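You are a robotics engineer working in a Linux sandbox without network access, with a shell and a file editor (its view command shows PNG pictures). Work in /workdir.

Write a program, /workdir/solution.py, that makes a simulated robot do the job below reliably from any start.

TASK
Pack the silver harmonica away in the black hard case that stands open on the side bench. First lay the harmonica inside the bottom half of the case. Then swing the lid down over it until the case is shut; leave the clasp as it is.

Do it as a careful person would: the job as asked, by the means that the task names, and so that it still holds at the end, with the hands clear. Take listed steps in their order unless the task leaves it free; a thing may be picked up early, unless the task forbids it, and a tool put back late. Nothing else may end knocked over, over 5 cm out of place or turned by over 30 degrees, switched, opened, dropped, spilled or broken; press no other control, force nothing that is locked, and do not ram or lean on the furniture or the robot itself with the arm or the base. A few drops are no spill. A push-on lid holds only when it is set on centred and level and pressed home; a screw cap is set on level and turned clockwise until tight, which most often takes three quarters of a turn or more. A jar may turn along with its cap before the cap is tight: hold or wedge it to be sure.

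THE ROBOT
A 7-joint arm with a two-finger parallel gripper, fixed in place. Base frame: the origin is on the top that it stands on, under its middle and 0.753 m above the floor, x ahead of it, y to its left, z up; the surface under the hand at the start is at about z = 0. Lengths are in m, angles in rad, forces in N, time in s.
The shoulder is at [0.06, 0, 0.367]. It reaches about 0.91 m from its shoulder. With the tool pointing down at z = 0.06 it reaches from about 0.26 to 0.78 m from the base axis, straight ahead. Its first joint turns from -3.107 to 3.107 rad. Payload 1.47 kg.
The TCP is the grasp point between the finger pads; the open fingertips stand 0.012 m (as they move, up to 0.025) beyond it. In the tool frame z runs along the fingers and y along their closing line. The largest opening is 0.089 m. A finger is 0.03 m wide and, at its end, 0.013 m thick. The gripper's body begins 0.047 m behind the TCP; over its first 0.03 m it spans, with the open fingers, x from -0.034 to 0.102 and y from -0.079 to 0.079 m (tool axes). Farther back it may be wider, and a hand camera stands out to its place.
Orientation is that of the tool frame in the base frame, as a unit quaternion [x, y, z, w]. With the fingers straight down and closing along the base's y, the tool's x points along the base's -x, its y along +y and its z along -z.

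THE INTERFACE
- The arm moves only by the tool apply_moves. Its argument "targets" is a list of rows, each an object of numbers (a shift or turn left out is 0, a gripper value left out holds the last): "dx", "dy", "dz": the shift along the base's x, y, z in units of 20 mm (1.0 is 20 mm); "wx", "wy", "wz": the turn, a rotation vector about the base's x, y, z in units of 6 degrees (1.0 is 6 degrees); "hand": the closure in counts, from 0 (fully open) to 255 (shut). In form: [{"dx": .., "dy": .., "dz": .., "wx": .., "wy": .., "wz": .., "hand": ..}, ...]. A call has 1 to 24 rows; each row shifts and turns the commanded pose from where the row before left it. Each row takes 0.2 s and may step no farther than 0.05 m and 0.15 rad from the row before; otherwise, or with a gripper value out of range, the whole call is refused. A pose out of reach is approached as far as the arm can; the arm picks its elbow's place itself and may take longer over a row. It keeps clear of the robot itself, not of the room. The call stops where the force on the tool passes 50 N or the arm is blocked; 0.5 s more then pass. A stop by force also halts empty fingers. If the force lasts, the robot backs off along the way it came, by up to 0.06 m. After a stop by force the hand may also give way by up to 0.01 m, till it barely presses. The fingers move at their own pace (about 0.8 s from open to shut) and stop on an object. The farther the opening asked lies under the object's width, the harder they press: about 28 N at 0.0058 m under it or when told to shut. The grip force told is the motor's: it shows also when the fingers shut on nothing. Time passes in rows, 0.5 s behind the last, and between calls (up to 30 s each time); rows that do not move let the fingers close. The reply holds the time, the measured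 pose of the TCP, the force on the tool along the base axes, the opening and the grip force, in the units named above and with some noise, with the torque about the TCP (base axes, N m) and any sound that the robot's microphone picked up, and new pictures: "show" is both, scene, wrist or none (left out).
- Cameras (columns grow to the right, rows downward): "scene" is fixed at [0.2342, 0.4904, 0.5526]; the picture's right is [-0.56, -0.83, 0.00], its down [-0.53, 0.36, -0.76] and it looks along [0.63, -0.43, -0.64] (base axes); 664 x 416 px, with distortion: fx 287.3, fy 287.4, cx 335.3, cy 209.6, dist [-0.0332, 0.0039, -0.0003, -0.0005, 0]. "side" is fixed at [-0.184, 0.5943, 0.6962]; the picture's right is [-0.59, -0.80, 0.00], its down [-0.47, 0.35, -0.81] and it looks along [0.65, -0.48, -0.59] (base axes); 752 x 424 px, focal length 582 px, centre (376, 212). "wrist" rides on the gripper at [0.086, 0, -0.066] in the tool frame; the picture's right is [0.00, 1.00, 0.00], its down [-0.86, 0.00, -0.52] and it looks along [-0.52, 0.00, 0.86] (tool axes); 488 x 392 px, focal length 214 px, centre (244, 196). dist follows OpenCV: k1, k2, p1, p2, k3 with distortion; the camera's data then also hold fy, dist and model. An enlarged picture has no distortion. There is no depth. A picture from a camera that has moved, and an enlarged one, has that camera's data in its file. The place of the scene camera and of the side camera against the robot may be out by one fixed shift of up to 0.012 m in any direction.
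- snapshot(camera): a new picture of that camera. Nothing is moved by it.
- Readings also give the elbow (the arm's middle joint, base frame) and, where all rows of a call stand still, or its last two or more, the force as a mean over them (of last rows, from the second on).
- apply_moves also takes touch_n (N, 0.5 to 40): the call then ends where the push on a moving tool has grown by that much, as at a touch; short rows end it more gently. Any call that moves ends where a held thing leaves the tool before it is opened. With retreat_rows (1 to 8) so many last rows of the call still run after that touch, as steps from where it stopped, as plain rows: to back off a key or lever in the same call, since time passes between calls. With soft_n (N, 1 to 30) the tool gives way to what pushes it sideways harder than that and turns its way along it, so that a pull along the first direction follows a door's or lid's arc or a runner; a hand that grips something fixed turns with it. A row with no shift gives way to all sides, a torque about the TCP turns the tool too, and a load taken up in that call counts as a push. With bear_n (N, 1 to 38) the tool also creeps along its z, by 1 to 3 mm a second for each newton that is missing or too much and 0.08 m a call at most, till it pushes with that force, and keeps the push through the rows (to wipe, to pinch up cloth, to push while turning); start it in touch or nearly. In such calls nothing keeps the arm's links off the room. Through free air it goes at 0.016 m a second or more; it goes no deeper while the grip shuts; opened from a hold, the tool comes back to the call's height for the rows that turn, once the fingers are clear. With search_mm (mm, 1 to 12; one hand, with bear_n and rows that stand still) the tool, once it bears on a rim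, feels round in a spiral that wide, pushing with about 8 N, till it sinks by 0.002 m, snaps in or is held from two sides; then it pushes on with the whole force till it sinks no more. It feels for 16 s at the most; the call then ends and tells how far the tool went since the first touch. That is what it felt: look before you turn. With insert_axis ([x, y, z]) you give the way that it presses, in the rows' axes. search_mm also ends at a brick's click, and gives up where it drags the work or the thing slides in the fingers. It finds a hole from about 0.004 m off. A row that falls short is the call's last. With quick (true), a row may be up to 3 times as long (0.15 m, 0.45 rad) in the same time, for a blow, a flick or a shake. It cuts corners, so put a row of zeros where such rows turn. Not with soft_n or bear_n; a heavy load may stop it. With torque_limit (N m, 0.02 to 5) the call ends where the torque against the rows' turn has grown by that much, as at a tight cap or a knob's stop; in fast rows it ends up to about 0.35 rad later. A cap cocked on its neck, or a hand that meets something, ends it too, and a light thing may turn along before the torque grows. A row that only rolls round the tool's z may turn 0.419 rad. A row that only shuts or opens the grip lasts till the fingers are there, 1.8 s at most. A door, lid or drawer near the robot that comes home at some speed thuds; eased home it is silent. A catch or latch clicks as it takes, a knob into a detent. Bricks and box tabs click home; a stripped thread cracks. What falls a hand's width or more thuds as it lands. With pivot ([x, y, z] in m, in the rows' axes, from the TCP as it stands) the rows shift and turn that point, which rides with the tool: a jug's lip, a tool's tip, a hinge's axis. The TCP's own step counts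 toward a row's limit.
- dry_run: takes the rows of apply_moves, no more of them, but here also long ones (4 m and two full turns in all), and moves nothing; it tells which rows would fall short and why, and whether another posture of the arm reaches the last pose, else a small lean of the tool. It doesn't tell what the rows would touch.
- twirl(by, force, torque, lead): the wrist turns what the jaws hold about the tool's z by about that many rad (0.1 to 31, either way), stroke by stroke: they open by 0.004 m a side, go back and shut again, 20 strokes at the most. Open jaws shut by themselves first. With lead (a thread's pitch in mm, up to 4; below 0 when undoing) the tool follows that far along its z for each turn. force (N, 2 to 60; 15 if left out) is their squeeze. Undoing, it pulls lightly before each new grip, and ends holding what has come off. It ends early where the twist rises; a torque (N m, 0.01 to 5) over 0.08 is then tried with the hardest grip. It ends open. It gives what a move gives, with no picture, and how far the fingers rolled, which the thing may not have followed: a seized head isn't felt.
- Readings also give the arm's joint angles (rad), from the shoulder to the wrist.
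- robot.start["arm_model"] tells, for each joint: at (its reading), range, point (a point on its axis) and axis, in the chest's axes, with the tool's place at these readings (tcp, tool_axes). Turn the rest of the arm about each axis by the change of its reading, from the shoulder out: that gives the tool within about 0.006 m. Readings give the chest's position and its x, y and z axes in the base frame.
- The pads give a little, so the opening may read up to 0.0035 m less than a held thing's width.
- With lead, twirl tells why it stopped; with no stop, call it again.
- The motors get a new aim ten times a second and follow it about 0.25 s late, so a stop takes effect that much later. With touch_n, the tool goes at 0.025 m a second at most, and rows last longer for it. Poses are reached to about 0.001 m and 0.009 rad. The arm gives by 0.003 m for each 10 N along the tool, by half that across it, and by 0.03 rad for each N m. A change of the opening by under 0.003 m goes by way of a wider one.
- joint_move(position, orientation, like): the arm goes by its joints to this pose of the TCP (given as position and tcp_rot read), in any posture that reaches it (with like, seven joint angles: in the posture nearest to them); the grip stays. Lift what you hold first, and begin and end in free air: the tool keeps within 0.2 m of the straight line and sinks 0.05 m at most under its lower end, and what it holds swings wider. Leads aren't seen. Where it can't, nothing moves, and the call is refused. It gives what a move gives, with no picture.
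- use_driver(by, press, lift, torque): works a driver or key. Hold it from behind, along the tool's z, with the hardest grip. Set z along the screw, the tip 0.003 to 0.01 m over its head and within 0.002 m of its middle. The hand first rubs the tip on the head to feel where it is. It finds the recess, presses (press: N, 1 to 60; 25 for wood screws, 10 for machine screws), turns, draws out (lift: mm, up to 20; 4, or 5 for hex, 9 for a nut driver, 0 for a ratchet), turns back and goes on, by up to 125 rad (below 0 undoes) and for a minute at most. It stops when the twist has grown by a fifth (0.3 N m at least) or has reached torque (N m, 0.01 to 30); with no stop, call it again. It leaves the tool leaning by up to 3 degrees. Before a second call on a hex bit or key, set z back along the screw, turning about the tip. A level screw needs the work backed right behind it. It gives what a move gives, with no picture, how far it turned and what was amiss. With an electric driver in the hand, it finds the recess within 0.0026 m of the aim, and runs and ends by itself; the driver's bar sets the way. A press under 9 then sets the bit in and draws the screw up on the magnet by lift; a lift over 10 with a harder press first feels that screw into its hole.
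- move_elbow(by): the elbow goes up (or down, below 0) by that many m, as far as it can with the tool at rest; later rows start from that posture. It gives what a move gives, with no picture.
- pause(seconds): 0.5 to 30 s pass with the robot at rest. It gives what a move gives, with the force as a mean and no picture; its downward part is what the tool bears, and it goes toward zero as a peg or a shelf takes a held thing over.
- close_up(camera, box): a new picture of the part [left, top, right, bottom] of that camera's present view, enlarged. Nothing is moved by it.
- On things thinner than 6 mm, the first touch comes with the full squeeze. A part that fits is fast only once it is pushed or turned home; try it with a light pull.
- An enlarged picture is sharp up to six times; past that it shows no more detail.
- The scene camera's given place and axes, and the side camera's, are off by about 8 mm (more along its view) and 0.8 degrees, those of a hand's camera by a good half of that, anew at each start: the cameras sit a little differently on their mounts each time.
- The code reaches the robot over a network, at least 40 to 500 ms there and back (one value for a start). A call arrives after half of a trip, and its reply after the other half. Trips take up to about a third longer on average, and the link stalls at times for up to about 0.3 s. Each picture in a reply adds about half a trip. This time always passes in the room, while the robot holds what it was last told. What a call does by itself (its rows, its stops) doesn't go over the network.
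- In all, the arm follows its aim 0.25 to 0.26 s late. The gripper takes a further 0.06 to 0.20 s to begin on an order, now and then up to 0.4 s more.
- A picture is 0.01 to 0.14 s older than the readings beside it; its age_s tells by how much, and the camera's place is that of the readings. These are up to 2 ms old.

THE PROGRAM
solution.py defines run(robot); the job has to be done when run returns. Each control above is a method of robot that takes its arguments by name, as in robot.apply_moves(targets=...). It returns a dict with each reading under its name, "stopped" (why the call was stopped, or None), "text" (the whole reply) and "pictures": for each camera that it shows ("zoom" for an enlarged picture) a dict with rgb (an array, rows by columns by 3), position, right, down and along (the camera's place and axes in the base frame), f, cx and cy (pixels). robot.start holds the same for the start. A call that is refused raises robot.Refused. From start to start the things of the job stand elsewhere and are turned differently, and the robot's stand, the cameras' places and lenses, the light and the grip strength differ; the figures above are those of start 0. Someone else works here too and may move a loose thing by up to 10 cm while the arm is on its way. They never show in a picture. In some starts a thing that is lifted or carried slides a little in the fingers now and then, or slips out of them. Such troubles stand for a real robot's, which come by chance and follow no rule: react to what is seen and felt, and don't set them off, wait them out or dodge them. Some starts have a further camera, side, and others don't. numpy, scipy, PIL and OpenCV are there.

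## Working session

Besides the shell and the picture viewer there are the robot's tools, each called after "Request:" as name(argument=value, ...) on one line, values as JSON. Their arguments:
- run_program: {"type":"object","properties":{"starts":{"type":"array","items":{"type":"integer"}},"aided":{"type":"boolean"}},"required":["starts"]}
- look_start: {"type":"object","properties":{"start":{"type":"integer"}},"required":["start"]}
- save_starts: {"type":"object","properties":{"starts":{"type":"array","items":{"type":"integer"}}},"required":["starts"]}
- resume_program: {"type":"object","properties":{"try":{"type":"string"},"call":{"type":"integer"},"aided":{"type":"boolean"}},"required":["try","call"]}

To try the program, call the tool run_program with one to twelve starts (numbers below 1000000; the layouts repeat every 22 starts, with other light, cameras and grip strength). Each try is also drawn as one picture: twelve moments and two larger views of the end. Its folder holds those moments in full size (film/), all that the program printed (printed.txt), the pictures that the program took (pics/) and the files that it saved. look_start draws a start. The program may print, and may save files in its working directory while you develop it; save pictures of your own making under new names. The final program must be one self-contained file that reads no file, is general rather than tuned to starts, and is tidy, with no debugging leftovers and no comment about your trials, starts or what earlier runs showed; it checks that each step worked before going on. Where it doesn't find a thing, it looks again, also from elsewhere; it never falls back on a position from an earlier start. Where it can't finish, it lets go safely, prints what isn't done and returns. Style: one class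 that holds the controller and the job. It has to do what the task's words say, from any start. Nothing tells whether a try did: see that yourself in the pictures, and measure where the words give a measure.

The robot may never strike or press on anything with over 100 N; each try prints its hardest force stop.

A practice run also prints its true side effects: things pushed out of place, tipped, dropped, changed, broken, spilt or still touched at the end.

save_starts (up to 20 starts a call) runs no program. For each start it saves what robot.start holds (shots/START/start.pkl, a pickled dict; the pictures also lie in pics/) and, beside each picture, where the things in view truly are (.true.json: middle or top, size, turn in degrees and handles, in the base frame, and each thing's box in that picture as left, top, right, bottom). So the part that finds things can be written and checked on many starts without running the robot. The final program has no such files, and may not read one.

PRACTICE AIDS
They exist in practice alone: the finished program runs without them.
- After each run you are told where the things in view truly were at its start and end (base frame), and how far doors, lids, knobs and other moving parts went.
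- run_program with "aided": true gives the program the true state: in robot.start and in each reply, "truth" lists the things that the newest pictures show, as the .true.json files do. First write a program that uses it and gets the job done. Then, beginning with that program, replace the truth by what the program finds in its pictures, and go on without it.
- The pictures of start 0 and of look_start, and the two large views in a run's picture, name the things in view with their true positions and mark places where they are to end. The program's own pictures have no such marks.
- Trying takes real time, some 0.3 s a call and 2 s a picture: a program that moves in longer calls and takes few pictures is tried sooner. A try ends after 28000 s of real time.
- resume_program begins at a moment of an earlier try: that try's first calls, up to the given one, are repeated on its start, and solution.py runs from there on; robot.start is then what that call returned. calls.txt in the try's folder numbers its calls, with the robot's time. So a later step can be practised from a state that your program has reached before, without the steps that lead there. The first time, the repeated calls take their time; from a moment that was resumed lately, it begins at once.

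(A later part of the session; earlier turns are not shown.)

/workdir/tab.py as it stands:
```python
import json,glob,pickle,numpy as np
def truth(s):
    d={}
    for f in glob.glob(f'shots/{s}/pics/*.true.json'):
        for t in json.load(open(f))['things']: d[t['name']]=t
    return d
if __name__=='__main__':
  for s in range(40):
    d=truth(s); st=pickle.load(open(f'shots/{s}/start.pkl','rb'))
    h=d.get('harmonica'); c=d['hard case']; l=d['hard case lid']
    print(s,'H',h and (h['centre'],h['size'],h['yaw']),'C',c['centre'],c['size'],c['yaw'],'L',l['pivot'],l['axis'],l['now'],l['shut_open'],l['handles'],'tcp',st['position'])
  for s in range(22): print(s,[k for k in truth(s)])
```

```bash
cd /workdir; ls -R runs/003_start0 | head -60; cat runs/003_start0/calls.txt; head -c 1500 runs/003_start0/printed.txt
```

```text
runs/003_start0:
calls.txt
film
film.png
pics
printed.txt
solution.py

runs/003_start0/film:
00_0s.png
01_0s.png
02_4s.png
03_4s.png
04_4s.png
05_4s.png
06_9s.png
07_9s.png
08_9s.png
09_9s.png
10_10s.png
11_10s.png

runs/003_start0/pics:
000_scene.json
000_scene.png
000_side.json
000_side.png
000_wrist.json
000_wrist.png
002_zoom.json
002_zoom.png
003_zoom.json
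003_zoom.png
004_scene.json
004_scene.png
004_wrist.json
004_wrist.png
005_zoom.json
005_zoom.png
006_side.json
006_side.png
007_wrist.json
007_wrist.png
009_zoom.json
009_zoom.png
1 0.3 s dry_run
2 0.7 s close_up
3 1.3 s close_up
4 3.7 s apply_moves
5 4.5 s close_up
6 5.1 s snapshot
7 9.0 s apply_moves
8 9.7 s close_up
{'name': 'hard case', 'centre': [0.355, 0.259, 0.01], 'size': [0.152, 0.172, 0.02], 'yaw': -48.0, 'tilt': 0, 'foot_top_z': [0.0, 0.02]}
would fall short: row 1 (row 1: the arm is stretched; short by 0.258 m and 0.0 rad; no clear posture reaches the last pose from here)
[np.float64(241.17056619854228), np.float64(178.64788772999776), np.float64(442.4289955172193), np.float64(409.31219986284043)] 1.84 times; it has an f, cx and cy of its own {'position': array([-0.184 ,  0.5943,  0.6962]), 'right': array([-0.5936, -0.8047,  0.    ]), 'down': array([-0.4729,  0.3488, -0.8092]), 'along': array([ 0.6512, -0.4803, -0.5876]), 'f': 1069.1, 'cx': 439.3, 'cy': 62.4, 'age_s': 0.015, 'rgb': (424, 752, 3)}
[np.float64(324.7795179422203), np.float64(227.6786505671717), np.float64(532.172632598925), 416] 2.12 times; it has an f, cx and cy of its own {'position': array([0.2342, 0.4904, 0.5526]), 'right': array([-0.5623, -0.8269,  0.    ]), 'down': array([-0.5327,  0.3622, -0.7649]), 'along': array([ 0.6325, -0.4301, -0.6442]), 'f': 608.9, 'cx': 128.6, 'cy': -37.0, 'age_s': 0.043, 'rgb': (415, 664, 3)}
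go [0.311 0.219 0.25 ] clock: 3.7
position: [0.3113, 0.2177, 0.2499]
tcp_rot: [-0.36, 0.933, -0.002, 0.001]
contact_force: [-0.4, 0.6, 0.3]
wrist_torque: [0.03, -0.02, 0.02]
grip_width: 0.0889
finger_force: 0.0
joint angles: [1.461, -0.48, -0.733, 2.621, -0.4, 0.93, -2.843]
elbow: [0.0868, -0.1059, 0.6441]
joints allow a turn about the tool's z of: [6.283, -0.698]
chest position: [0.0, -0.0001,
```

View /workdir/runs/003_start0/film.png

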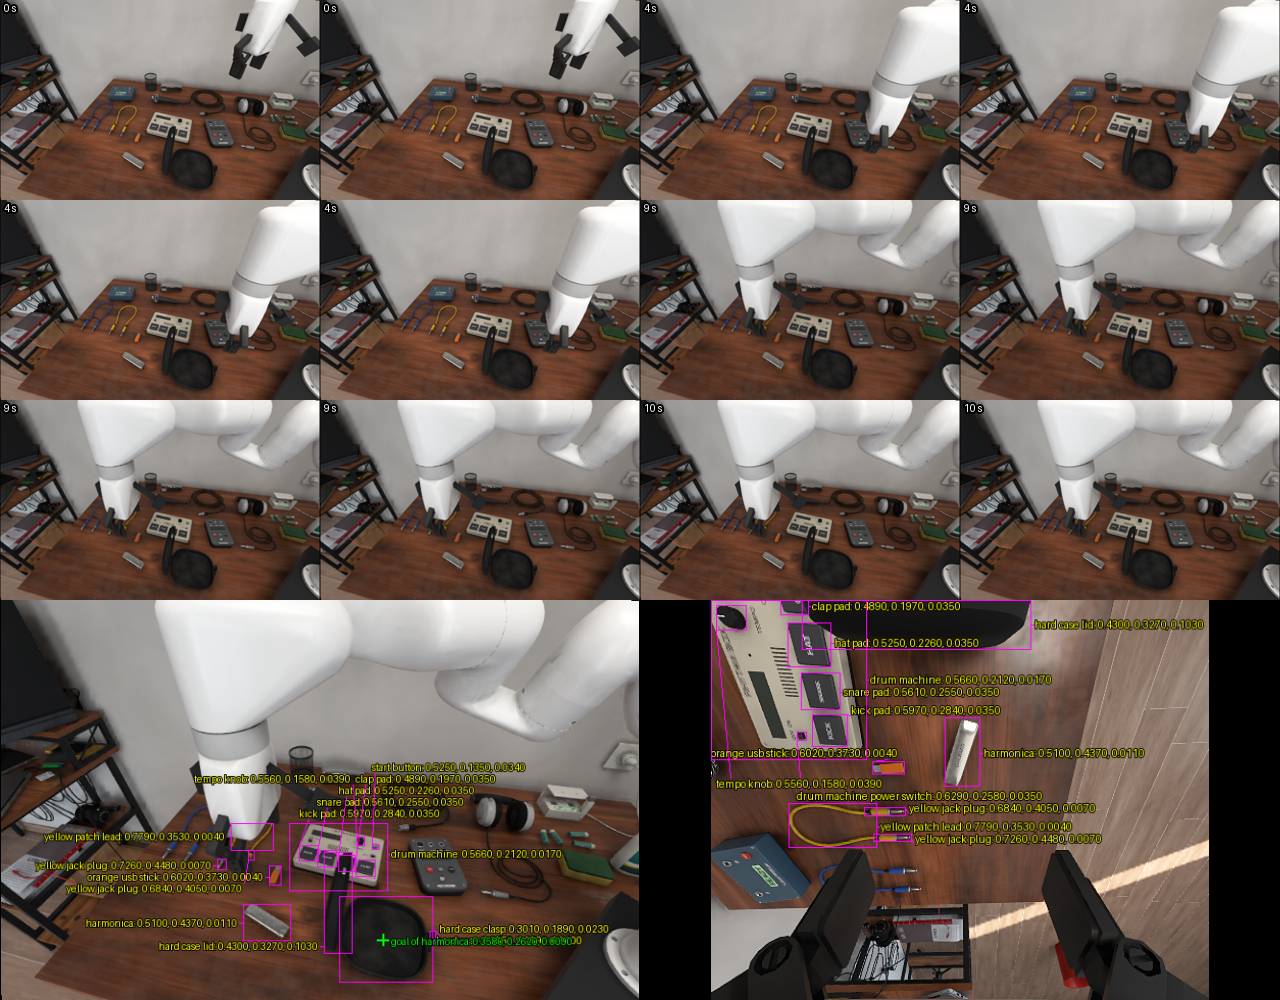

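```bash
cd /workdir/runs/003_start0/pics; python3 -c "
import cv2,numpy as np
g=lambda f,gm=0.6:((cv2.imread(f)/255.)**gm*255).astype(np.uint8)
a=np.hstack([g('002_zoom.png')[:415],g('003_zoom.png')[:415]])
b=np.hstack([g('005_zoom.png'),g('009_zoom.png',1),g('006_side.png',.8)[:392,150:590]])
cv2.imwrite('/workdir/pics/a.png',np.vstack([a,b]))"
```

```text
(no output)
```

View /workdir/pics/a.png

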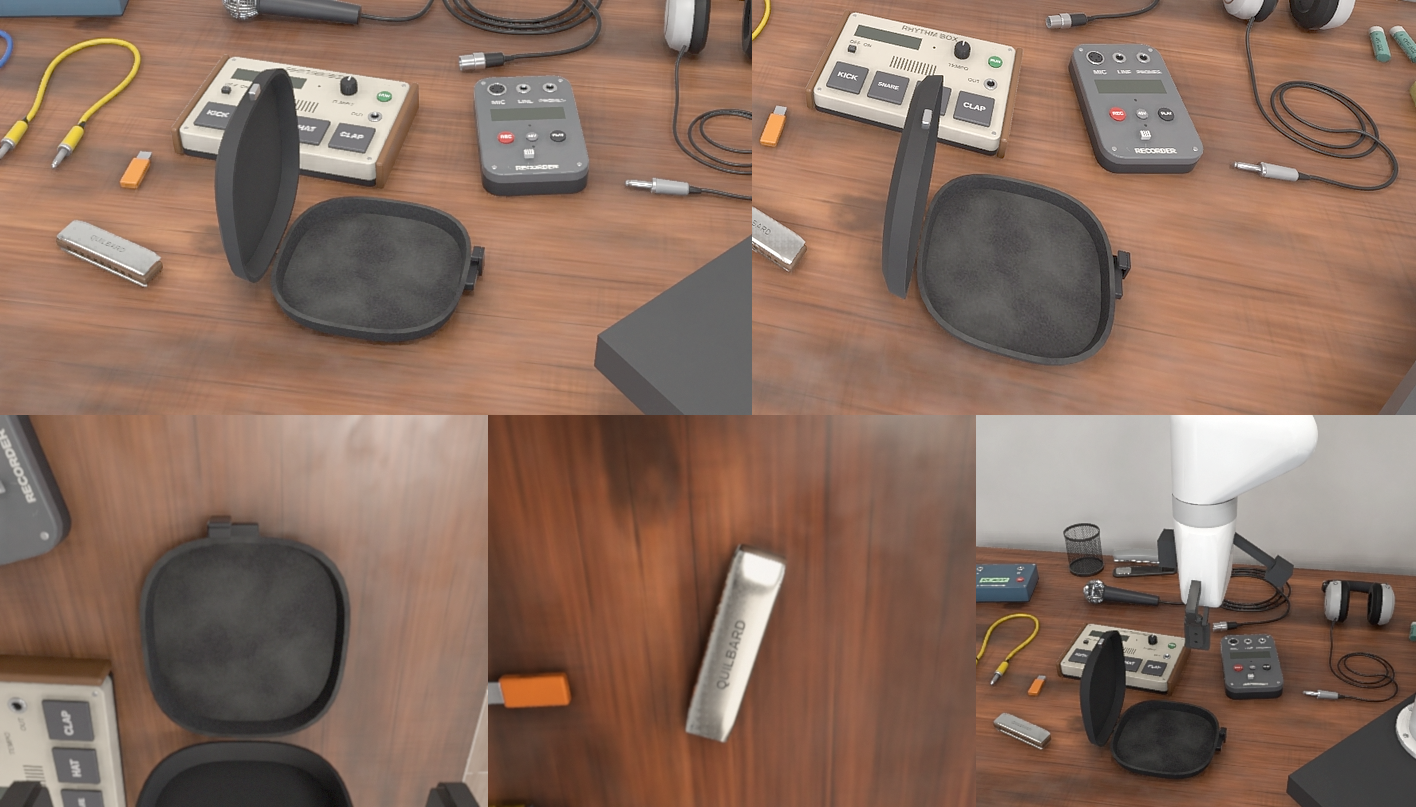

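```bash
cd /workdir; cat > util.py <<'E'
import json,glob,pickle,numpy as np,cv2
from tab import truth
def load(s): return pickle.load(open(f'shots/{s}/start.pkl','rb'))
def loadpic(f):
    p=json.load(open(f+'.json')); p={k:(np.array(v) if isinstance(v,list) else v) for k,v in p.items()}
    p['rgb']=cv2.imread(f+'.png')[:,:,::-1].copy(); return p
def proj(p,P):
    q=np.asarray(P,float)-p['position']; z=q@p['along']; z=np.where(z>0.02,z,np.nan)
    x=q@p['right']/z; y=q@p['down']/z
    if p.get('dist') is not None:
        k1,k2,p1,p2,k3=p['dist']; r=x*x+y*y; g=1+k1*r+k2*r*r+k3*r**3
        x,y=x*g+2*p1*x*y+p2*(r+2*x*x),y*g+p1*(r+2*y*y)+2*p2*x*y
    return np.stack([x*p['f']+p['cx'],y*p.get('fy',p['f'])+p['cy']],-1)
def rect(p,c,half,res,z,yaw=0):
    a=np.arange(-half,half,res); U,V=np.meshgrid(a,-a)
    X=c[0]+U*np.cos(yaw)-V*np.sin(yaw);Y=c[1]+U*np.sin(yaw)+V*np.cos(yaw)
    uv=np.nan_to_num(proj(p,np.stack([X,Y,X*0+z],-1)),nan=-9).astype(np.float32)-0.5
    return cv2.remap(p['rgb'],uv[...,0],uv[...,1],cv2.INTER_LINEAR)
def gam(im,g=.6): return ((im/255.)**g*255).astype(np.uint8)
def save(n,im): cv2.imwrite('pics/'+n+'.png',im[:,:,::-1])
E
python3 -c "
from util import *
from scipy.spatial.transform import Rotation as Rot
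for s in (0,12,17):
  m=load(s)['arm_model']; P=np.array(m['point']);A=np.array(m['axis']);A/=np.linalg.norm(A,axis=1)[:,None]
  tcp=np.array(m['tcp']);Rt=np.array(m['tool_axes']).T
  for i in range(6,-1,-1):
    R=Rot.from_rotvec(-A[i]*m['at'][i]).as_matrix()
    P[i+1:]=(P[i+1:]-P[i])@R.T+P[i];A[i+1:]=A[i+1:]@R.T;tcp=R@(tcp-P[i])+P[i];Rt=R@Rt
  print(np.c_[P,A].round(4),tcp.round(4),Rt.round(3),m['at'])
ims=[]
for s,c in [(2,'side'),(12,'side'),(18,'side'),(11,'side'),(16,'side'),(5,'scene')]:
  im=gam(rect(load(s)['pictures'][c],(0,0),.3,.0015,.1)).copy()
  for k in range(0,400,1):
    if (k*1.5)%50<1.5: cv2.line(im,(k,0),(k,400),(0,255,0),1) if (k*1.5)%100<1.5 else 0; cv2.line(im,(0,k),(400,k),(0,255,0),1) if (k*1.5)%100<1.5 else 0
  ims.append(im)
save('a',np.vstack([np.hstack(ims[:3]),np.hstack(ims[3:])]))
for s in range(40):
  st=load(s); uv=proj(st['pictures']['side'],st['pictures']['scene']['position'])
  if 0<uv[0]<752 and 0<uv[1]<424: print(s,uv)
"
```

```text
[[ 6.000e-02  0.000e+00  0.000e+00  0.000e+00  0.000e+00  1.000e+00]
 [ 6.000e-02  0.000e+00  0.000e+00  1.000e-04  1.000e+00  0.000e+00]
 [ 5.990e-02  0.000e+00  2.930e-01 -0.000e+00  0.000e+00  1.000e+00]
 [ 1.125e-01  0.000e+00  2.931e-01  0.000e+00  1.000e+00 -0.000e+00]
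 [ 3.500e-02  1.000e-04  6.355e-01  0.000e+00 -0.000e+00  1.000e+00]
 [ 3.500e-02  1.000e-04  6.355e-01  0.000e+00  1.000e+00 -0.000e+00]
 [-4.110e-02  0.000e+00  7.325e-01 -0.000e+00  1.000e-04  1.000e+00]] [-0.0411  0.      0.8823] [[-1. -0. -0.]
 [ 0. -1.  0.]
 [-0.  0.  1.]] [1.18455, -0.63251, -0.62134, 2.3068, -0.35762, 1.38474, -2.4117]
[[ 6.000e-02  0.000e+00  0.000e+00  0.000e+00  0.000e+00  1.000e+00]
 [ 6.000e-02  0.000e+00  0.000e+00  1.000e-04  1.000e+00  0.000e+00]
 [ 6.000e-02 -0.000e+00  2.930e-01 -0.000e+00  0.000e+00  1.000e+00]
 [ 1.125e-01 -1.000e-04  2.931e-01  0.000e+00  1.000e+00  0.000e+00]
 [ 3.510e-02 -0.000e+00  6.356e-01 -1.000e-04 -0.000e+00  1.000e+00]
 [ 3.510e-02 -0.000e+00  6.356e-01  0.000e+00  1.000e+00  0.000e+00]
 [-4.090e-02  0.000e+00  7.326e-01 -1.000e-04 -0.000e+00  1.000e+00]] [-0.0409  0.      0.8824] [[-1. -0. -0.]
 [ 0. -1. -0.]
 [-0. -0.  1.]] [-1.21126, -0.17802, 0.06632, 2.02214, 0.01222, 1.29713, 1.99229]
[[ 6.000e-02  0.000e+00  0.000e+00  0.000e+00  0.000e+00  1.000e+00]
 [ 6.000e-02  0.000e+00  0.000e+00  1.000e-04  1.000e+00  0.000e+00]
 [ 6.000e-02  0.000e+00  2.930e-01 -1.000e-04 -0.000e+00  1.000e+00]
 [ 1.126e-01  0.000e+00  2.930e-01  1.000e-04  1.000e+00  0.000e+00]
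 [ 3.510e-02 -1.000e-04  6.355e-01 -1.000e-04 -0.000e+00  1.000e+00]
 [ 3.510e-02 -1.000e-04  6.355e-01 -0.000e+00  1.000e+00  0.000e+00]
 [-4.100e-02 -1.000e-04  7.325e-01 -1.000e-04 -0.000e+00  1.000e+00]] [-4.110e-02 -1.000e-04  8.823e-01] [[-1.  0. -0.]
 [-0. -1. -0.]
 [-0. -0.  1.]] [1.57097, -0.76794, -1.12975, 2.17346, -0.69045, 1.40674, -2.42548]
0 [140.15000243  43.23571518]
6 [471.20838567 159.88450929]
9 [258.79265205 100.85942783]
11 [594.28906663  68.1826578 ]
13 [23.91640367 53.79338552]
18 [312.07601479  51.23989416]
36 [545.78514419  44.61576171]
```

View /workdir/pics/a.png

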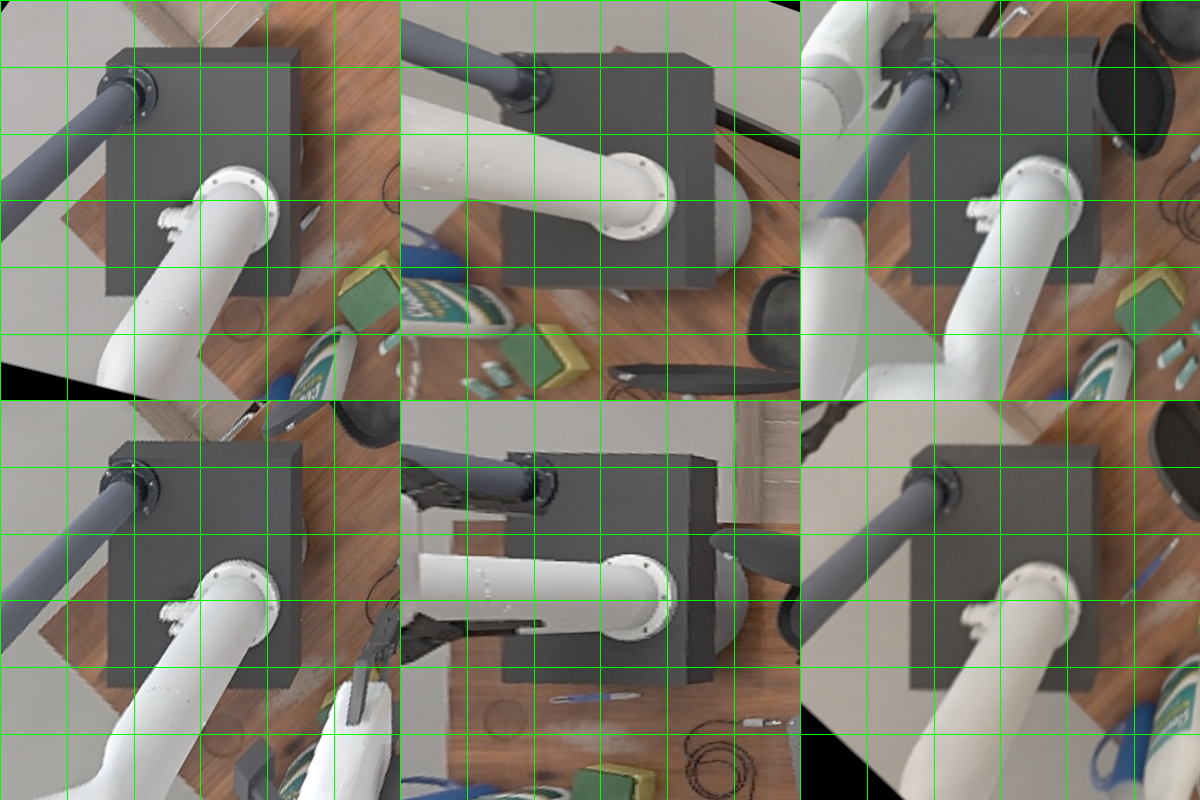

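```bash
cd /workdir; cat > kin.py <<'E'
import numpy as np
from scipy.spatial.transform import Rotation as Rot
PT=np.array([[.06,0,0],[.06,0,0],[.06,0,.293],[.1125,0,.293],[.035,0,.6355],[.035,0,.6355],[-.041,0,.7325]])+[0,0,.367]
AX=np.array([[0,0,1.],[0,1,0]]*3+[[0,0,1.]])
TCP=np.array([-.041,0,.8823+.367]); RT=np.diag([-1.,-1,1])
def fk(q):
    R=np.eye(3);t=np.zeros(3);P=[];A=[]
    for i in range(7):
        p=R@PT[i]+t;a=R@AX[i];P.append(p);A.append(a)
        M=Rot.from_rotvec(a*q[i]).as_matrix();R=M@R;t=M@(t-p)+p
    return R@TCP+t,R@RT,np.array(P),np.array(A)
def ik(p,R):
    az=np.arctan2(p[1],p[0]-.06)
    q=np.array([az,.3,0,1.6,0,1.2,0]);q[6]=(az-np.arctan2(R[1,0],R[0,0])+np.pi)%(2*np.pi)-np.pi
    for _ in range(60):
        t,M,P,A=fk(q);e=np.r_[p-t,.3*Rot.from_matrix(R@M.T).as_rotvec()]
        if np.linalg.norm(e)<1e-4:break
        J=np.r_[np.cross(A,t-P).T,.3*A.T];J[:,2]=0
        d=J.T@np.linalg.solve(J@J.T+1e-4*np.eye(6),e);q+=d*min(1,.4/np.abs(d).max())
    return q,np.linalg.norm(e)
E
(cat kin.py; cat <<'E'
def down(yaw): return (Rot.from_euler('z',yaw)*Rot.from_quat([1,0,0,0])).as_matrix()
class C:
    def __init__(s,robot):
        s.r=robot; s.st=robot.start
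    def path(s,poses,hand=None,step=.04,**k):
        p0=np.array(s.st['position']); R0=Rot.from_quat(s.st['tcp_rot']);rows=[]
        for p,R in poses:
            R=Rot.from_matrix(R);d=np.array(p)-p0; w=(R*R0.inv()).as_rotvec();p0=np.array(p);R0=R
            n=int(max(np.linalg.norm(d)/step,np.linalg.norm(w)/0.14))+1
            row=dict(zip(['dx','dy','dz','wx','wy','wz'],[*(d/n/0.02),*(np.degrees(w)/n/6)]))
            if hand is not None: row['hand']=hand
            rows+=[row]*n
        s.st=s.r.apply_moves(targets=rows,**k)
        s.say('go',p)
        return s.st
    def say(s,n,p):
        L=[l for l in s.st['text'].split('\n') if not l.startswith(('chest','tcp_rot','wrist_t','joints allow','elbow'))]
        T={t['name']:t for t in s.st.get('truth',[])}
        print(n,np.round(p,3),' | '.join(L), T.get('hard case lid',{}).get('now'),T.get('hard case',{}).get('centre'))
    def go(s,p,R,**k): return s.path([(p,R)],**k)
    def jm(s,p,R):
        q,e=ik(np.array(p),R); print('like',q.round(2),e)
        s.st=s.r.joint_move(position=list(map(float,p)),orientation=Rot.from_matrix(R).as_quat().tolist(),like=q.tolist()); s.say('jm',p)
def run(robot):
    c=C(robot)
    T={t['name']:t for t in robot.start['truth']}
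    cc=np.array(T['hard case']['centre']); pv=np.array(T['hard case lid']['pivot'])
    u=pv-cc; u[2]=0; u/=np.linalg.norm(u); yaw=np.arctan2(u[1],u[0])
    cam=robot.start['pictures']['side']
    p=cam['position']+.55*(cam['along']-0.1*cam['down']+0.2*cam['right'])
    v=p-cam['position'];v/=np.linalg.norm(v)
    import pickle;log=[]
    def zoom():
        q=p+np.array([0,0,.09])-cam['position'];uv=np.array([q@cam['right'],q@cam['down']])/(q@cam['along'])*cam['f']+[cam['cx'],cam['cy']]
        r=robot.snapshot(camera='side');log.append((c.st['position'],c.st['tcp_rot'],c.st['grip_width'],r['pictures']['side']))
    p=np.array([.33,.25,.27]); v=p-cam['position'];v/=np.linalg.norm(v)
    z=np.array([0,0,-1.]);z-=v*(z@v);z/=np.linalg.norm(z)
    y=v; R=np.c_[np.cross(y,z),y,z]
    c.jm(p,R); zoom()
    x=v; R=np.c_[x,np.cross(z,x),z]
    c.jm(p,R); zoom()
    for h in (60,110,140,175,255):
        c.go(p,R,hand=h); zoom()
    pickle.dump(log,open('log.pkl','wb'))
    R=down(yaw+np.pi/2)
    c.jm(cc+[0,0,.27],R)
    c.go(np.array([.5,.45,.27]),R)
    c.go(np.array([.45,-.05,.27]),R)
    c.go(cc+[0,0,.27],R)
    Z=np.array([0,0,1.])
    def tip(a,r=.14,b=.042): 
        a=np.radians(a); d=-u*np.cos(a)+Z*np.sin(a); n=u*np.sin(a)+Z*np.cos(a)
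        return pv+r*d+b*n+Z*.025
    c.go(tip(100)+[0,0,.07],R)
    c.go(tip(100),R,show='scene')
    for a in range(90,-1,-10):
        c.go(tip(a,b=.027+.013*np.sin(np.radians(a))),R,show='scene',step=.01,touch_n=15)
    c.go(np.array(c.st['position'])-[0,0,.02],R,show='scene',step=.01,touch_n=6)
    c.go(np.array(c.st['position'])+[0,0,.2],R,show='both')
    robot.close_up(camera='side',box=[241,178,442,409])
E
) > solution.py
```

```text
(no output)
```

Request:
run_program(starts=[0], aided=true)

```text
start 0: the program ran to its end; ended at 60 s after 33 calls; force stops 0; side effects: none; picture: runs/004_start0/film.png
truly, at the start (base frame, m): harmonica middle [0.51, 0.437, 0.011], turned -155.0 degrees; hard case middle [0.355, 0.259, 0.01], turned -48.0 degrees; hard case lid middle [0.43, 0.327, 0.103], turned to 90.0 degrees (shut 0.0, open 110.0); record button middle [0.403, 0.077, 0.032], slid to -0.0 (shut 0.0, open 0.002); recorder phantom power button middle [0.389, 0.056, 0.032], slid to -0.0 (shut 0.0, open 0.002); play button middle [0.375, 0.036, 0.032], slid to -0.0 (shut 0.0, open 0.002); hard case clasp middle [0.301, 0.189, 0.023], slid to 0.016 (shut 0.0, open 0.016); clap pad middle [0.489, 0.197, 0.035], slid to -0.0 (shut 0.0, open 0.002); field recorder middle [0.41, 0.043, 0.015], turned -124.0 degrees; start button middle [0.525, 0.135, 0.034], slid to -0.0 (shut 0.0, open 0.002); tempo knob middle [0.556, 0.158, 0.039], turned to 135.0 degrees (shut 0.0, open 270.0); hat pad middle [0.525, 0.226, 0.035], slid to -0.0 (shut 0.0, open 0.002); headphone plug middle [0.278, -0.019, 0.006], turned 45.0 degrees; snare pad middle [0.561, 0.255, 0.035], slid to -0.0 (shut 0.0, open 0.002); drum machine middle [0.566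, 0.212, 0.017], turned -141.0 degrees; microphone plug middle [0.537, -0.008, 0.009], turned 15.0 degrees
truly, at the end (base frame, m): harmonica middle [0.51, 0.437, 0.011], turned -155.0 degrees; hard case middle [0.355, 0.259, 0.01], turned -48.0 degrees; hard case lid middle [0.357, 0.262, 0.034], turned to -0.0 degrees (shut 0.0, open 110.0); hard case clasp middle [0.301, 0.189, 0.023], slid to 0.016 (shut 0.0, open 0.016); recorder power switch middle [0.371, 0.076, 0.033], slid to 0.0 (shut 0.0, open 0.011); record button middle [0.403, 0.077, 0.032], slid to -0.0 (shut 0.0, open 0.002); clap pad middle [0.489, 0.197, 0.035], slid to -0.0 (shut 0.0, open 0.002); recorder phantom power button middle [0.389, 0.056, 0.032], slid to -0.0 (shut 0.0, open 0.002); play button middle [0.375, 0.036, 0.032], slid to -0.0 (shut 0.0, open 0.002); hat pad middle [0.525, 0.226, 0.035], slid to -0.0 (shut 0.0, open 0.002); field recorder middle [0.41, 0.043, 0.015], turned -124.0 degrees; start button middle [0.525, 0.135, 0.034], slid to -0.0 (shut 0.0, open 0.002); tempo knob middle [0.556, 0.158, 0.039], turned to 135.0 degrees (shut 0.0, open 270.0); snare pad middle [0.561, 0.255, 0.035], slid to -0.0 (shut 0.0, open 0.002); drum machine middle [0.566, 0.212, 0.017], turned -141.0 degrees; headphone plug middle [0.278, -0.019, 0.006], turned 45.0 degrees
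truly, parts that move: hard case lid turns from 0 (shut) to 110 (open) degrees: 90 at the start, -0 to 90 on the way, -0 at the end; record button slides from 0 (shut) to 2 (open) mm: -0 at the start, -0 to -0 on the way, -0 at the end; recorder phantom power button slides from 0 (shut) to 2 (open) mm: -0 at the start, -0 to -0 on the way, -0 at the end; play button slides from 0 (shut) to 2 (open) mm: -0 at the start, -0 to -0 on the way, -0 at the end; hard case clasp slides from 0 (shut) to 16 (open) mm: 16 at the start, 16 to 16 on the way, 16 at the end; clap pad slides from 0 (shut) to 2 (open) mm: -0 at the start, -0 to -0 on the way, -0 at the end; start button slides from 0 (shut) to 2 (open) mm: -0 at the start, -0 to -0 on the way, -0 at the end; tempo knob turns from 0 (shut) to 270 (open) degrees: 135 at the start, 135 to 135 on the way, 135 at the end
09] | contact_force: [0.3, 0.3, 0.0] | grip_width: 0.0002 | finger_force: 23.1 | joint angles: [0.555, 0.197, 0.168, 2.229, -0.044, 0.719, -1.553] 74.1 [0.355, 0.259, 0.01]
go [0.392 0.292 0.185] clock: 41.2 | position: [0.3913, 0.2924, 0.1842] | contact_force: [0.0, 0.6, 0.7] | grip_width: 0.0002 | finger_force: 22.7 | joint angles: [0.553, 0.136, 0.171, 2.334, -0.044, 0.672, -1.546] 63.8 [0.355, 0.259, 0.01]
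go [0.373 0.276 0.176] clock: 43.3 | position: [0.3735, 0.2756, 0.177] | contact_force: [-0.9, 0.3, 0.1] | grip_width: 0.0002 | finger_force: 22.1 | joint angles: [0.545, 0.084, 0.175, 2.428, -0.019, 0.63, -1.571] 54.6 [0.355, 0.259, 0.01]
go [0.356 0.26  0.162] clock: 45.5 | position: [0.3577, 0.2593, 0.1619] | contact_force: [-1.3, 0.1, 0.8] | grip_width: 0.0002 | finger_force: 22.6 | joint angles: [0.539, 0.059, 0.175, 2.519, -0.012, 0.564, -1.58] 44.1 [0.355, 0.259, 0.01]
go [0.342 0.247 0.144] clock: 47.8 | position: [0.3403, 0.2469, 0.1441] | contact_force: [0.2, -0.2, 0.2] | grip_width: 0.0002 | finger_force: 22.6 | joint angles: [0.539, 0.059, 0.178, 2.59, -0.019, 0.501, -1.578] 33.9 [0.355, 0.259, 0.01]
go [0.329 0.236 0.122] clock: 49.9 | position: [0.329, 0.2364, 0.1222] | contact_force: [-0.4, 0.2, 0.7] | grip_width: 0.0002 | finger_force: 22.8 | joint angles: [0.541, 0.087, 0.175, 2.656, -0.052, 0.398, -1.55] 23.7 [0.355, 0.259, 0.01]
go [0.321 0.228 0.098] clock: 52.1 | position: [0.3214, 0.2281, 0.098] | contact_force: [0.5, -0.1, 0.0] | grip_width: 0.0002 | finger_force: 22.9 | joint angles: [0.543, 0.15, 0.157, 2.693, -0.098, 0.298, -1.511] 13.4 [0.355, 0.259, 0.01]
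go [0.315 0.223 0.072] clock: 54.3 | position: [0.3146, 0.2232, 0.0715] | contact_force: [0.2, 0.5, 0.8] | grip_width: 0.0002 | finger_force: 22.7 | joint angles: [0.559, 0.241, 0.127, 2.707, -0.138, 0.197, -1.485] 2.8 [0.355, 0.259, 0.01]
go [0.315 0.223 0.051] clock: 56.2 | position: [0.3154, 0.2236, 0.0645] | contact_force: [0.0, 1.2, 0.9] | grip_width: 0.0002 | finger_force: 22.6 | joint angles: [0.565, 0.272, 0.115, 2.7, -0.155, 0.173, -1.473] | heard: thud | stopped in row 3: the force on the tool changed by as much as was asked; the commanded pose now lies on the row's line, as far along as the tool got -0.0 [0.355, 0.259, 0.01]
go [0.315 0.224 0.264] clock: 58.5 | position: [0.3142, 0.2196, 0.2637] | contact_force: [-1.1, 0.1, 0.1] | grip_width: 0.0002 | finger_force: 22.7 | joint angles: [0.51, -0.38, 0.197, 2.601, 0.093, 0.918, -1.676] -0.0 [0.355, 0.259, 0.01]
```

```bash
cd /workdir; head -22 runs/004_start0/printed.txt | cut -c1-330; ls runs/004_start0; python3 -c "
from util import *
from scipy.spatial.transform import Rotation as Rot
log=pickle.load(open('runs/004_start0/log.pkl','rb'))
ims=[]
for i,(p,q,w,pic) in enumerate(log):
    R=Rot.from_quat(q).as_matrix(); a=np.arange(-.13,.13,.0008); b=np.arange(-.28,.04,.0008)
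    U,V=np.meshgrid(a,b); P=np.array(p)+U[...,None]*R[:,0 if i==0 else 1]+V[...,None]*R[:,2]
    uv=proj(pic,P).astype(np.float32)-.5
    im=gam(cv2.remap(pic['rgb'],uv[...,0],uv[...,1],cv2.INTER_CUBIC),.7).copy()
    for x in np.arange(-.1,.11,.05): k=int((x+.13)/.0008); im[::3,k]=(0,255,0)
    for x in np.arange(-.25,.01,.05): k=int((x+.28)/.0008); im[k,::3]=(0,255,0)
    cv2.putText(im,str(w),(5,390),0,.6,(255,255,0),1); ims.append(im); print(w)
z=gam(cv2.imread(sorted(glob.glob('runs/004_start0/pics/*zoom.png'))[-1])[:,:,::-1])[:400,200:525]
h,w=ims[0].shape[:2]
save('a',np.vstack([np.hstack(ims[:4]),np.hstack(ims[4:]+[cv2.resize(z,(w,h))])]))
"
```

```text
like [ 0.45 -0.04  0.    2.3   0.54  1.27 -0.8 ] 5.001405261381254e-06
jm [0.33 0.25 0.27] clock: 2.8 | position: [0.3306, 0.2499, 0.2695] | contact_force: [-0.2, 0.5, 0.3] | grip_width: 0.0889 | finger_force: 0.0 | joint angles: [0.59, -0.038, -0.141, 2.299, 0.531, 1.262, -0.794] 90.0 [0.355, 0.259, 0.01]
like [ 0.45 -0.04  0.    2.3   0.54  1.27  0.77] 5.001405261214192e-06
jm [0.33 0.25 0.27] clock: 6.2 | position: [0.33, 0.2503, 0.2702] | contact_force: [-0.2, 0.5, -0.5] | grip_width: 0.0889 | finger_force: 0.0 | joint angles: [0.546, -0.04, -0.099, 2.3, 0.538, 1.264, 0.771] 90.0 [0.355, 0.259, 0.01]
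go [0.33 0.25 0.27] clock: 8.6 | position: [0.3302, 0.2502, 0.2701] | contact_force: [-0.5, 0.7, 0.7] | grip_width: 0.068 | finger_force: 0.0 | joint angles: [0.546, -0.04, -0.101, 2.3, 0.536, 1.264, 0.77] 90.0 [0.355, 0.259, 0.01]
go [0.33 0.25 0.27] clock: 10.9 | position: [0.3294, 0.2501, 0.2698] | contact_force: [0.1, 0.0, 0.1] | grip_width: 0.0509 | finger_force: 0.0 | joint angles: [0.55, -0.042, -0.098, 2.3, 0.529, 1.264, 0.782] 90.0 [0.355, 0.259, 0.01]
go [0.33 0.25 0.27] clock: 12.6 | position: [0.3301, 0.2491, 0.2697] | contact_force: [-0.1, 0.5, -0.5] | grip_width: 0.0402 | finger_force: 0.1 | joint angles: [0.546, -0.045, -0.099, 2.304, 0.532, 1.258, 0.773] 90.0 [0.355, 0.259, 0.01]
go [0.33 0.25 0.27] clock: 14.8 | position: [0.3308, 0.2502, 0.27] | contact_force: [0.7, 0.3, 0.2] | grip_width: 0.0279 | finger_force: 0.1 | joint angles: [0.546, -0.037, -0.101, 2.297, 0.539, 1.265, 0.768] 90.0 [0.355, 0.259, 0.01]
go [0.33 0.25 0.27] clock: 16.5 | position: [0.3292, 0.2498, 0.2697] | contact_force: [0.2, -0.2, 0.1] | grip_width: 0.0002 | finger_force: 22.8 | joint angles: [0.546, -0.042, -0.101, 2.304, 0.539, 1.264, 0.768] 90.0 [0.355, 0.259, 0.01]
like [ 0.72 -0.2   0.    2.4   0.    0.94 -1.59] 5.061748577355769e-05
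jm [0.355 0.259 0.28 ] clock: 20.9 | position: [0.3553, 0.2591, 0.2805] | contact_force: [1.0, 0.4, 0.5] | grip_width: 0.0002 | finger_force: 22.4 | joint angles: [0.73, -0.197, -0.007, 2.393, -0.005, 0.948, -1.585] 90.0 [0.355, 0.259, 0.01]
go [0.5  0.45 0.27] clock: 23.0 | position: [0.5005, 0.4487, 0.27] | contact_force: [1.3, -0.1, 0.4] | grip_width: 0.0002 | finger_force: 23.0 | joint angles: [0.761, 0.595, 0.045, 1.381, -0.028, 1.166, -1.497] 90.0 [0.355, 0.259, 0.01]
go [ 0.45 -0.05  0.27] clock: 26.6 | position: [0.4482, -0.0476, 0.2703] | contact_force: [0.3, -0.1, -0.7] | grip_width: 0.0002 | finger_force: 23.1 | joint angles: [0.215, -0.201, -0.33, 2.417, -0.075, 0.916, -2.372] 90.0 [0.355, 0.259, 0.01]
go [0.355 0.259 0.28 ] clock: 29.3 | position: [0.3547, 0.2578, 0.2802] | contact_force: [0.7, 0.0, -0.5] | grip_width: 0.0002 | finger_force: 22.8 | joint angles: [0.586, -0.202, 0.131, 2.396, 0.024, 0.949, -1.604] 90.0 [0.355, 0.259, 0.01]
go [0.468 0.361 0.246] clock: 31.1 | position: [0.4679, 0.3661, 0.2447] | contact_force: [0.0, 0.3, 0.2] | grip_width: 0.0002 | finger_force: 22.3 | joint angles: [0.595, 0.347, 0.15, 1.84, -0.054, 0.962, -1.538] 90.0 [0.355, 0.259, 0.01]
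go [0.468 0.361 0.176] clock: 32.4 | position: [0.4681, 0.3574, 0.1742] | contact_force: [-0.7, -0.7, 0.9] | grip_width: 0.0002 | finger_force: 21.8 | joint angles: [0.592, 0.438, 0.14, 1.93, -0.091, 0.778, -1.522] 90.0 [0.355, 0.259, 0.01]
go [0.449 0.344 0.185] clock: 34.5 | position: [0.4475, 0.3426, 0.1863] | contact_force: [-0.6, 0.1, 0.0] | grip_width: 0.0002 | finger_force: 22.9 | joint angles: [0.574, 0.346, 0.155, 2.033, -0.07, 0.768, -1.543] 90.0 [0.355, 0.259, 0.01]
go [0.43  0.327 0.19 ] clock: 36.8 | position: [0.43, 0.327, 0.1891] | contact_force: [-1.0, -0.3, -0.7] | grip_width: 0.0002 | finger_force: 23.0 | joint angles: [0.571, 0.272, 0.159, 2.129, -0.07, 0.742, -1.531] 83.3 [0.355, 0.259, 0.01]
go [0.411 0.31  0.19 ] clock: 39.0 | position: [0.4115, 0.3089, 0.1909] | contact_force: [0.3, 0.3, 0.0] | grip_width: 0.0002 | finger_force: 23.1 | joint angles: [0.555, 0.197, 0.168, 2.229, -0.044, 0.719, -1.553] 74.1 [0.355, 0.259, 0.01]
go [0.392 0.292 0.185] clock: 41.2 | position: [0.3913, 0.2924, 0.1842] | contact_force: [0.0, 0.6, 0.7] | grip_width: 0.0002 | finger_force: 22.7 | joint angles: [0.553, 0.136, 0.171, 2.334, -0.044, 0.672, -1.546] 63.8 [0.355, 0.259, 0.01]
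go [0.373 0.276 0.176] clock: 43.3 | position: [0.3735, 0.2756, 0.177] | contact_force: [-0.9, 0.3, 0.1] | grip_width: 0.0002 | finger_force: 22.1 | joint angles: [0.545, 0.084, 0.175, 2.428, -0.019, 0.63, -1.571] 54.6 [0.355, 0.259, 0.01]
go [0.356 0.26  0.162] clock: 45.5 | position: [0.3577, 0.2593, 0.1619] | contact_force: [-1.3, 0.1, 0.8] | grip_width: 0.0002 | finger_force: 22.6 | joint angles: [0.539, 0.059, 0.175, 2.519, -0.012, 0.564, -1.58] 44.1 [0.355, 0.259, 0.01]
calls.txt
film
film.png
log.pkl
pics
printed.txt
solution.py
0.0889
0.0889
0.068
0.0509
0.0402
0.0279
0.0002
```

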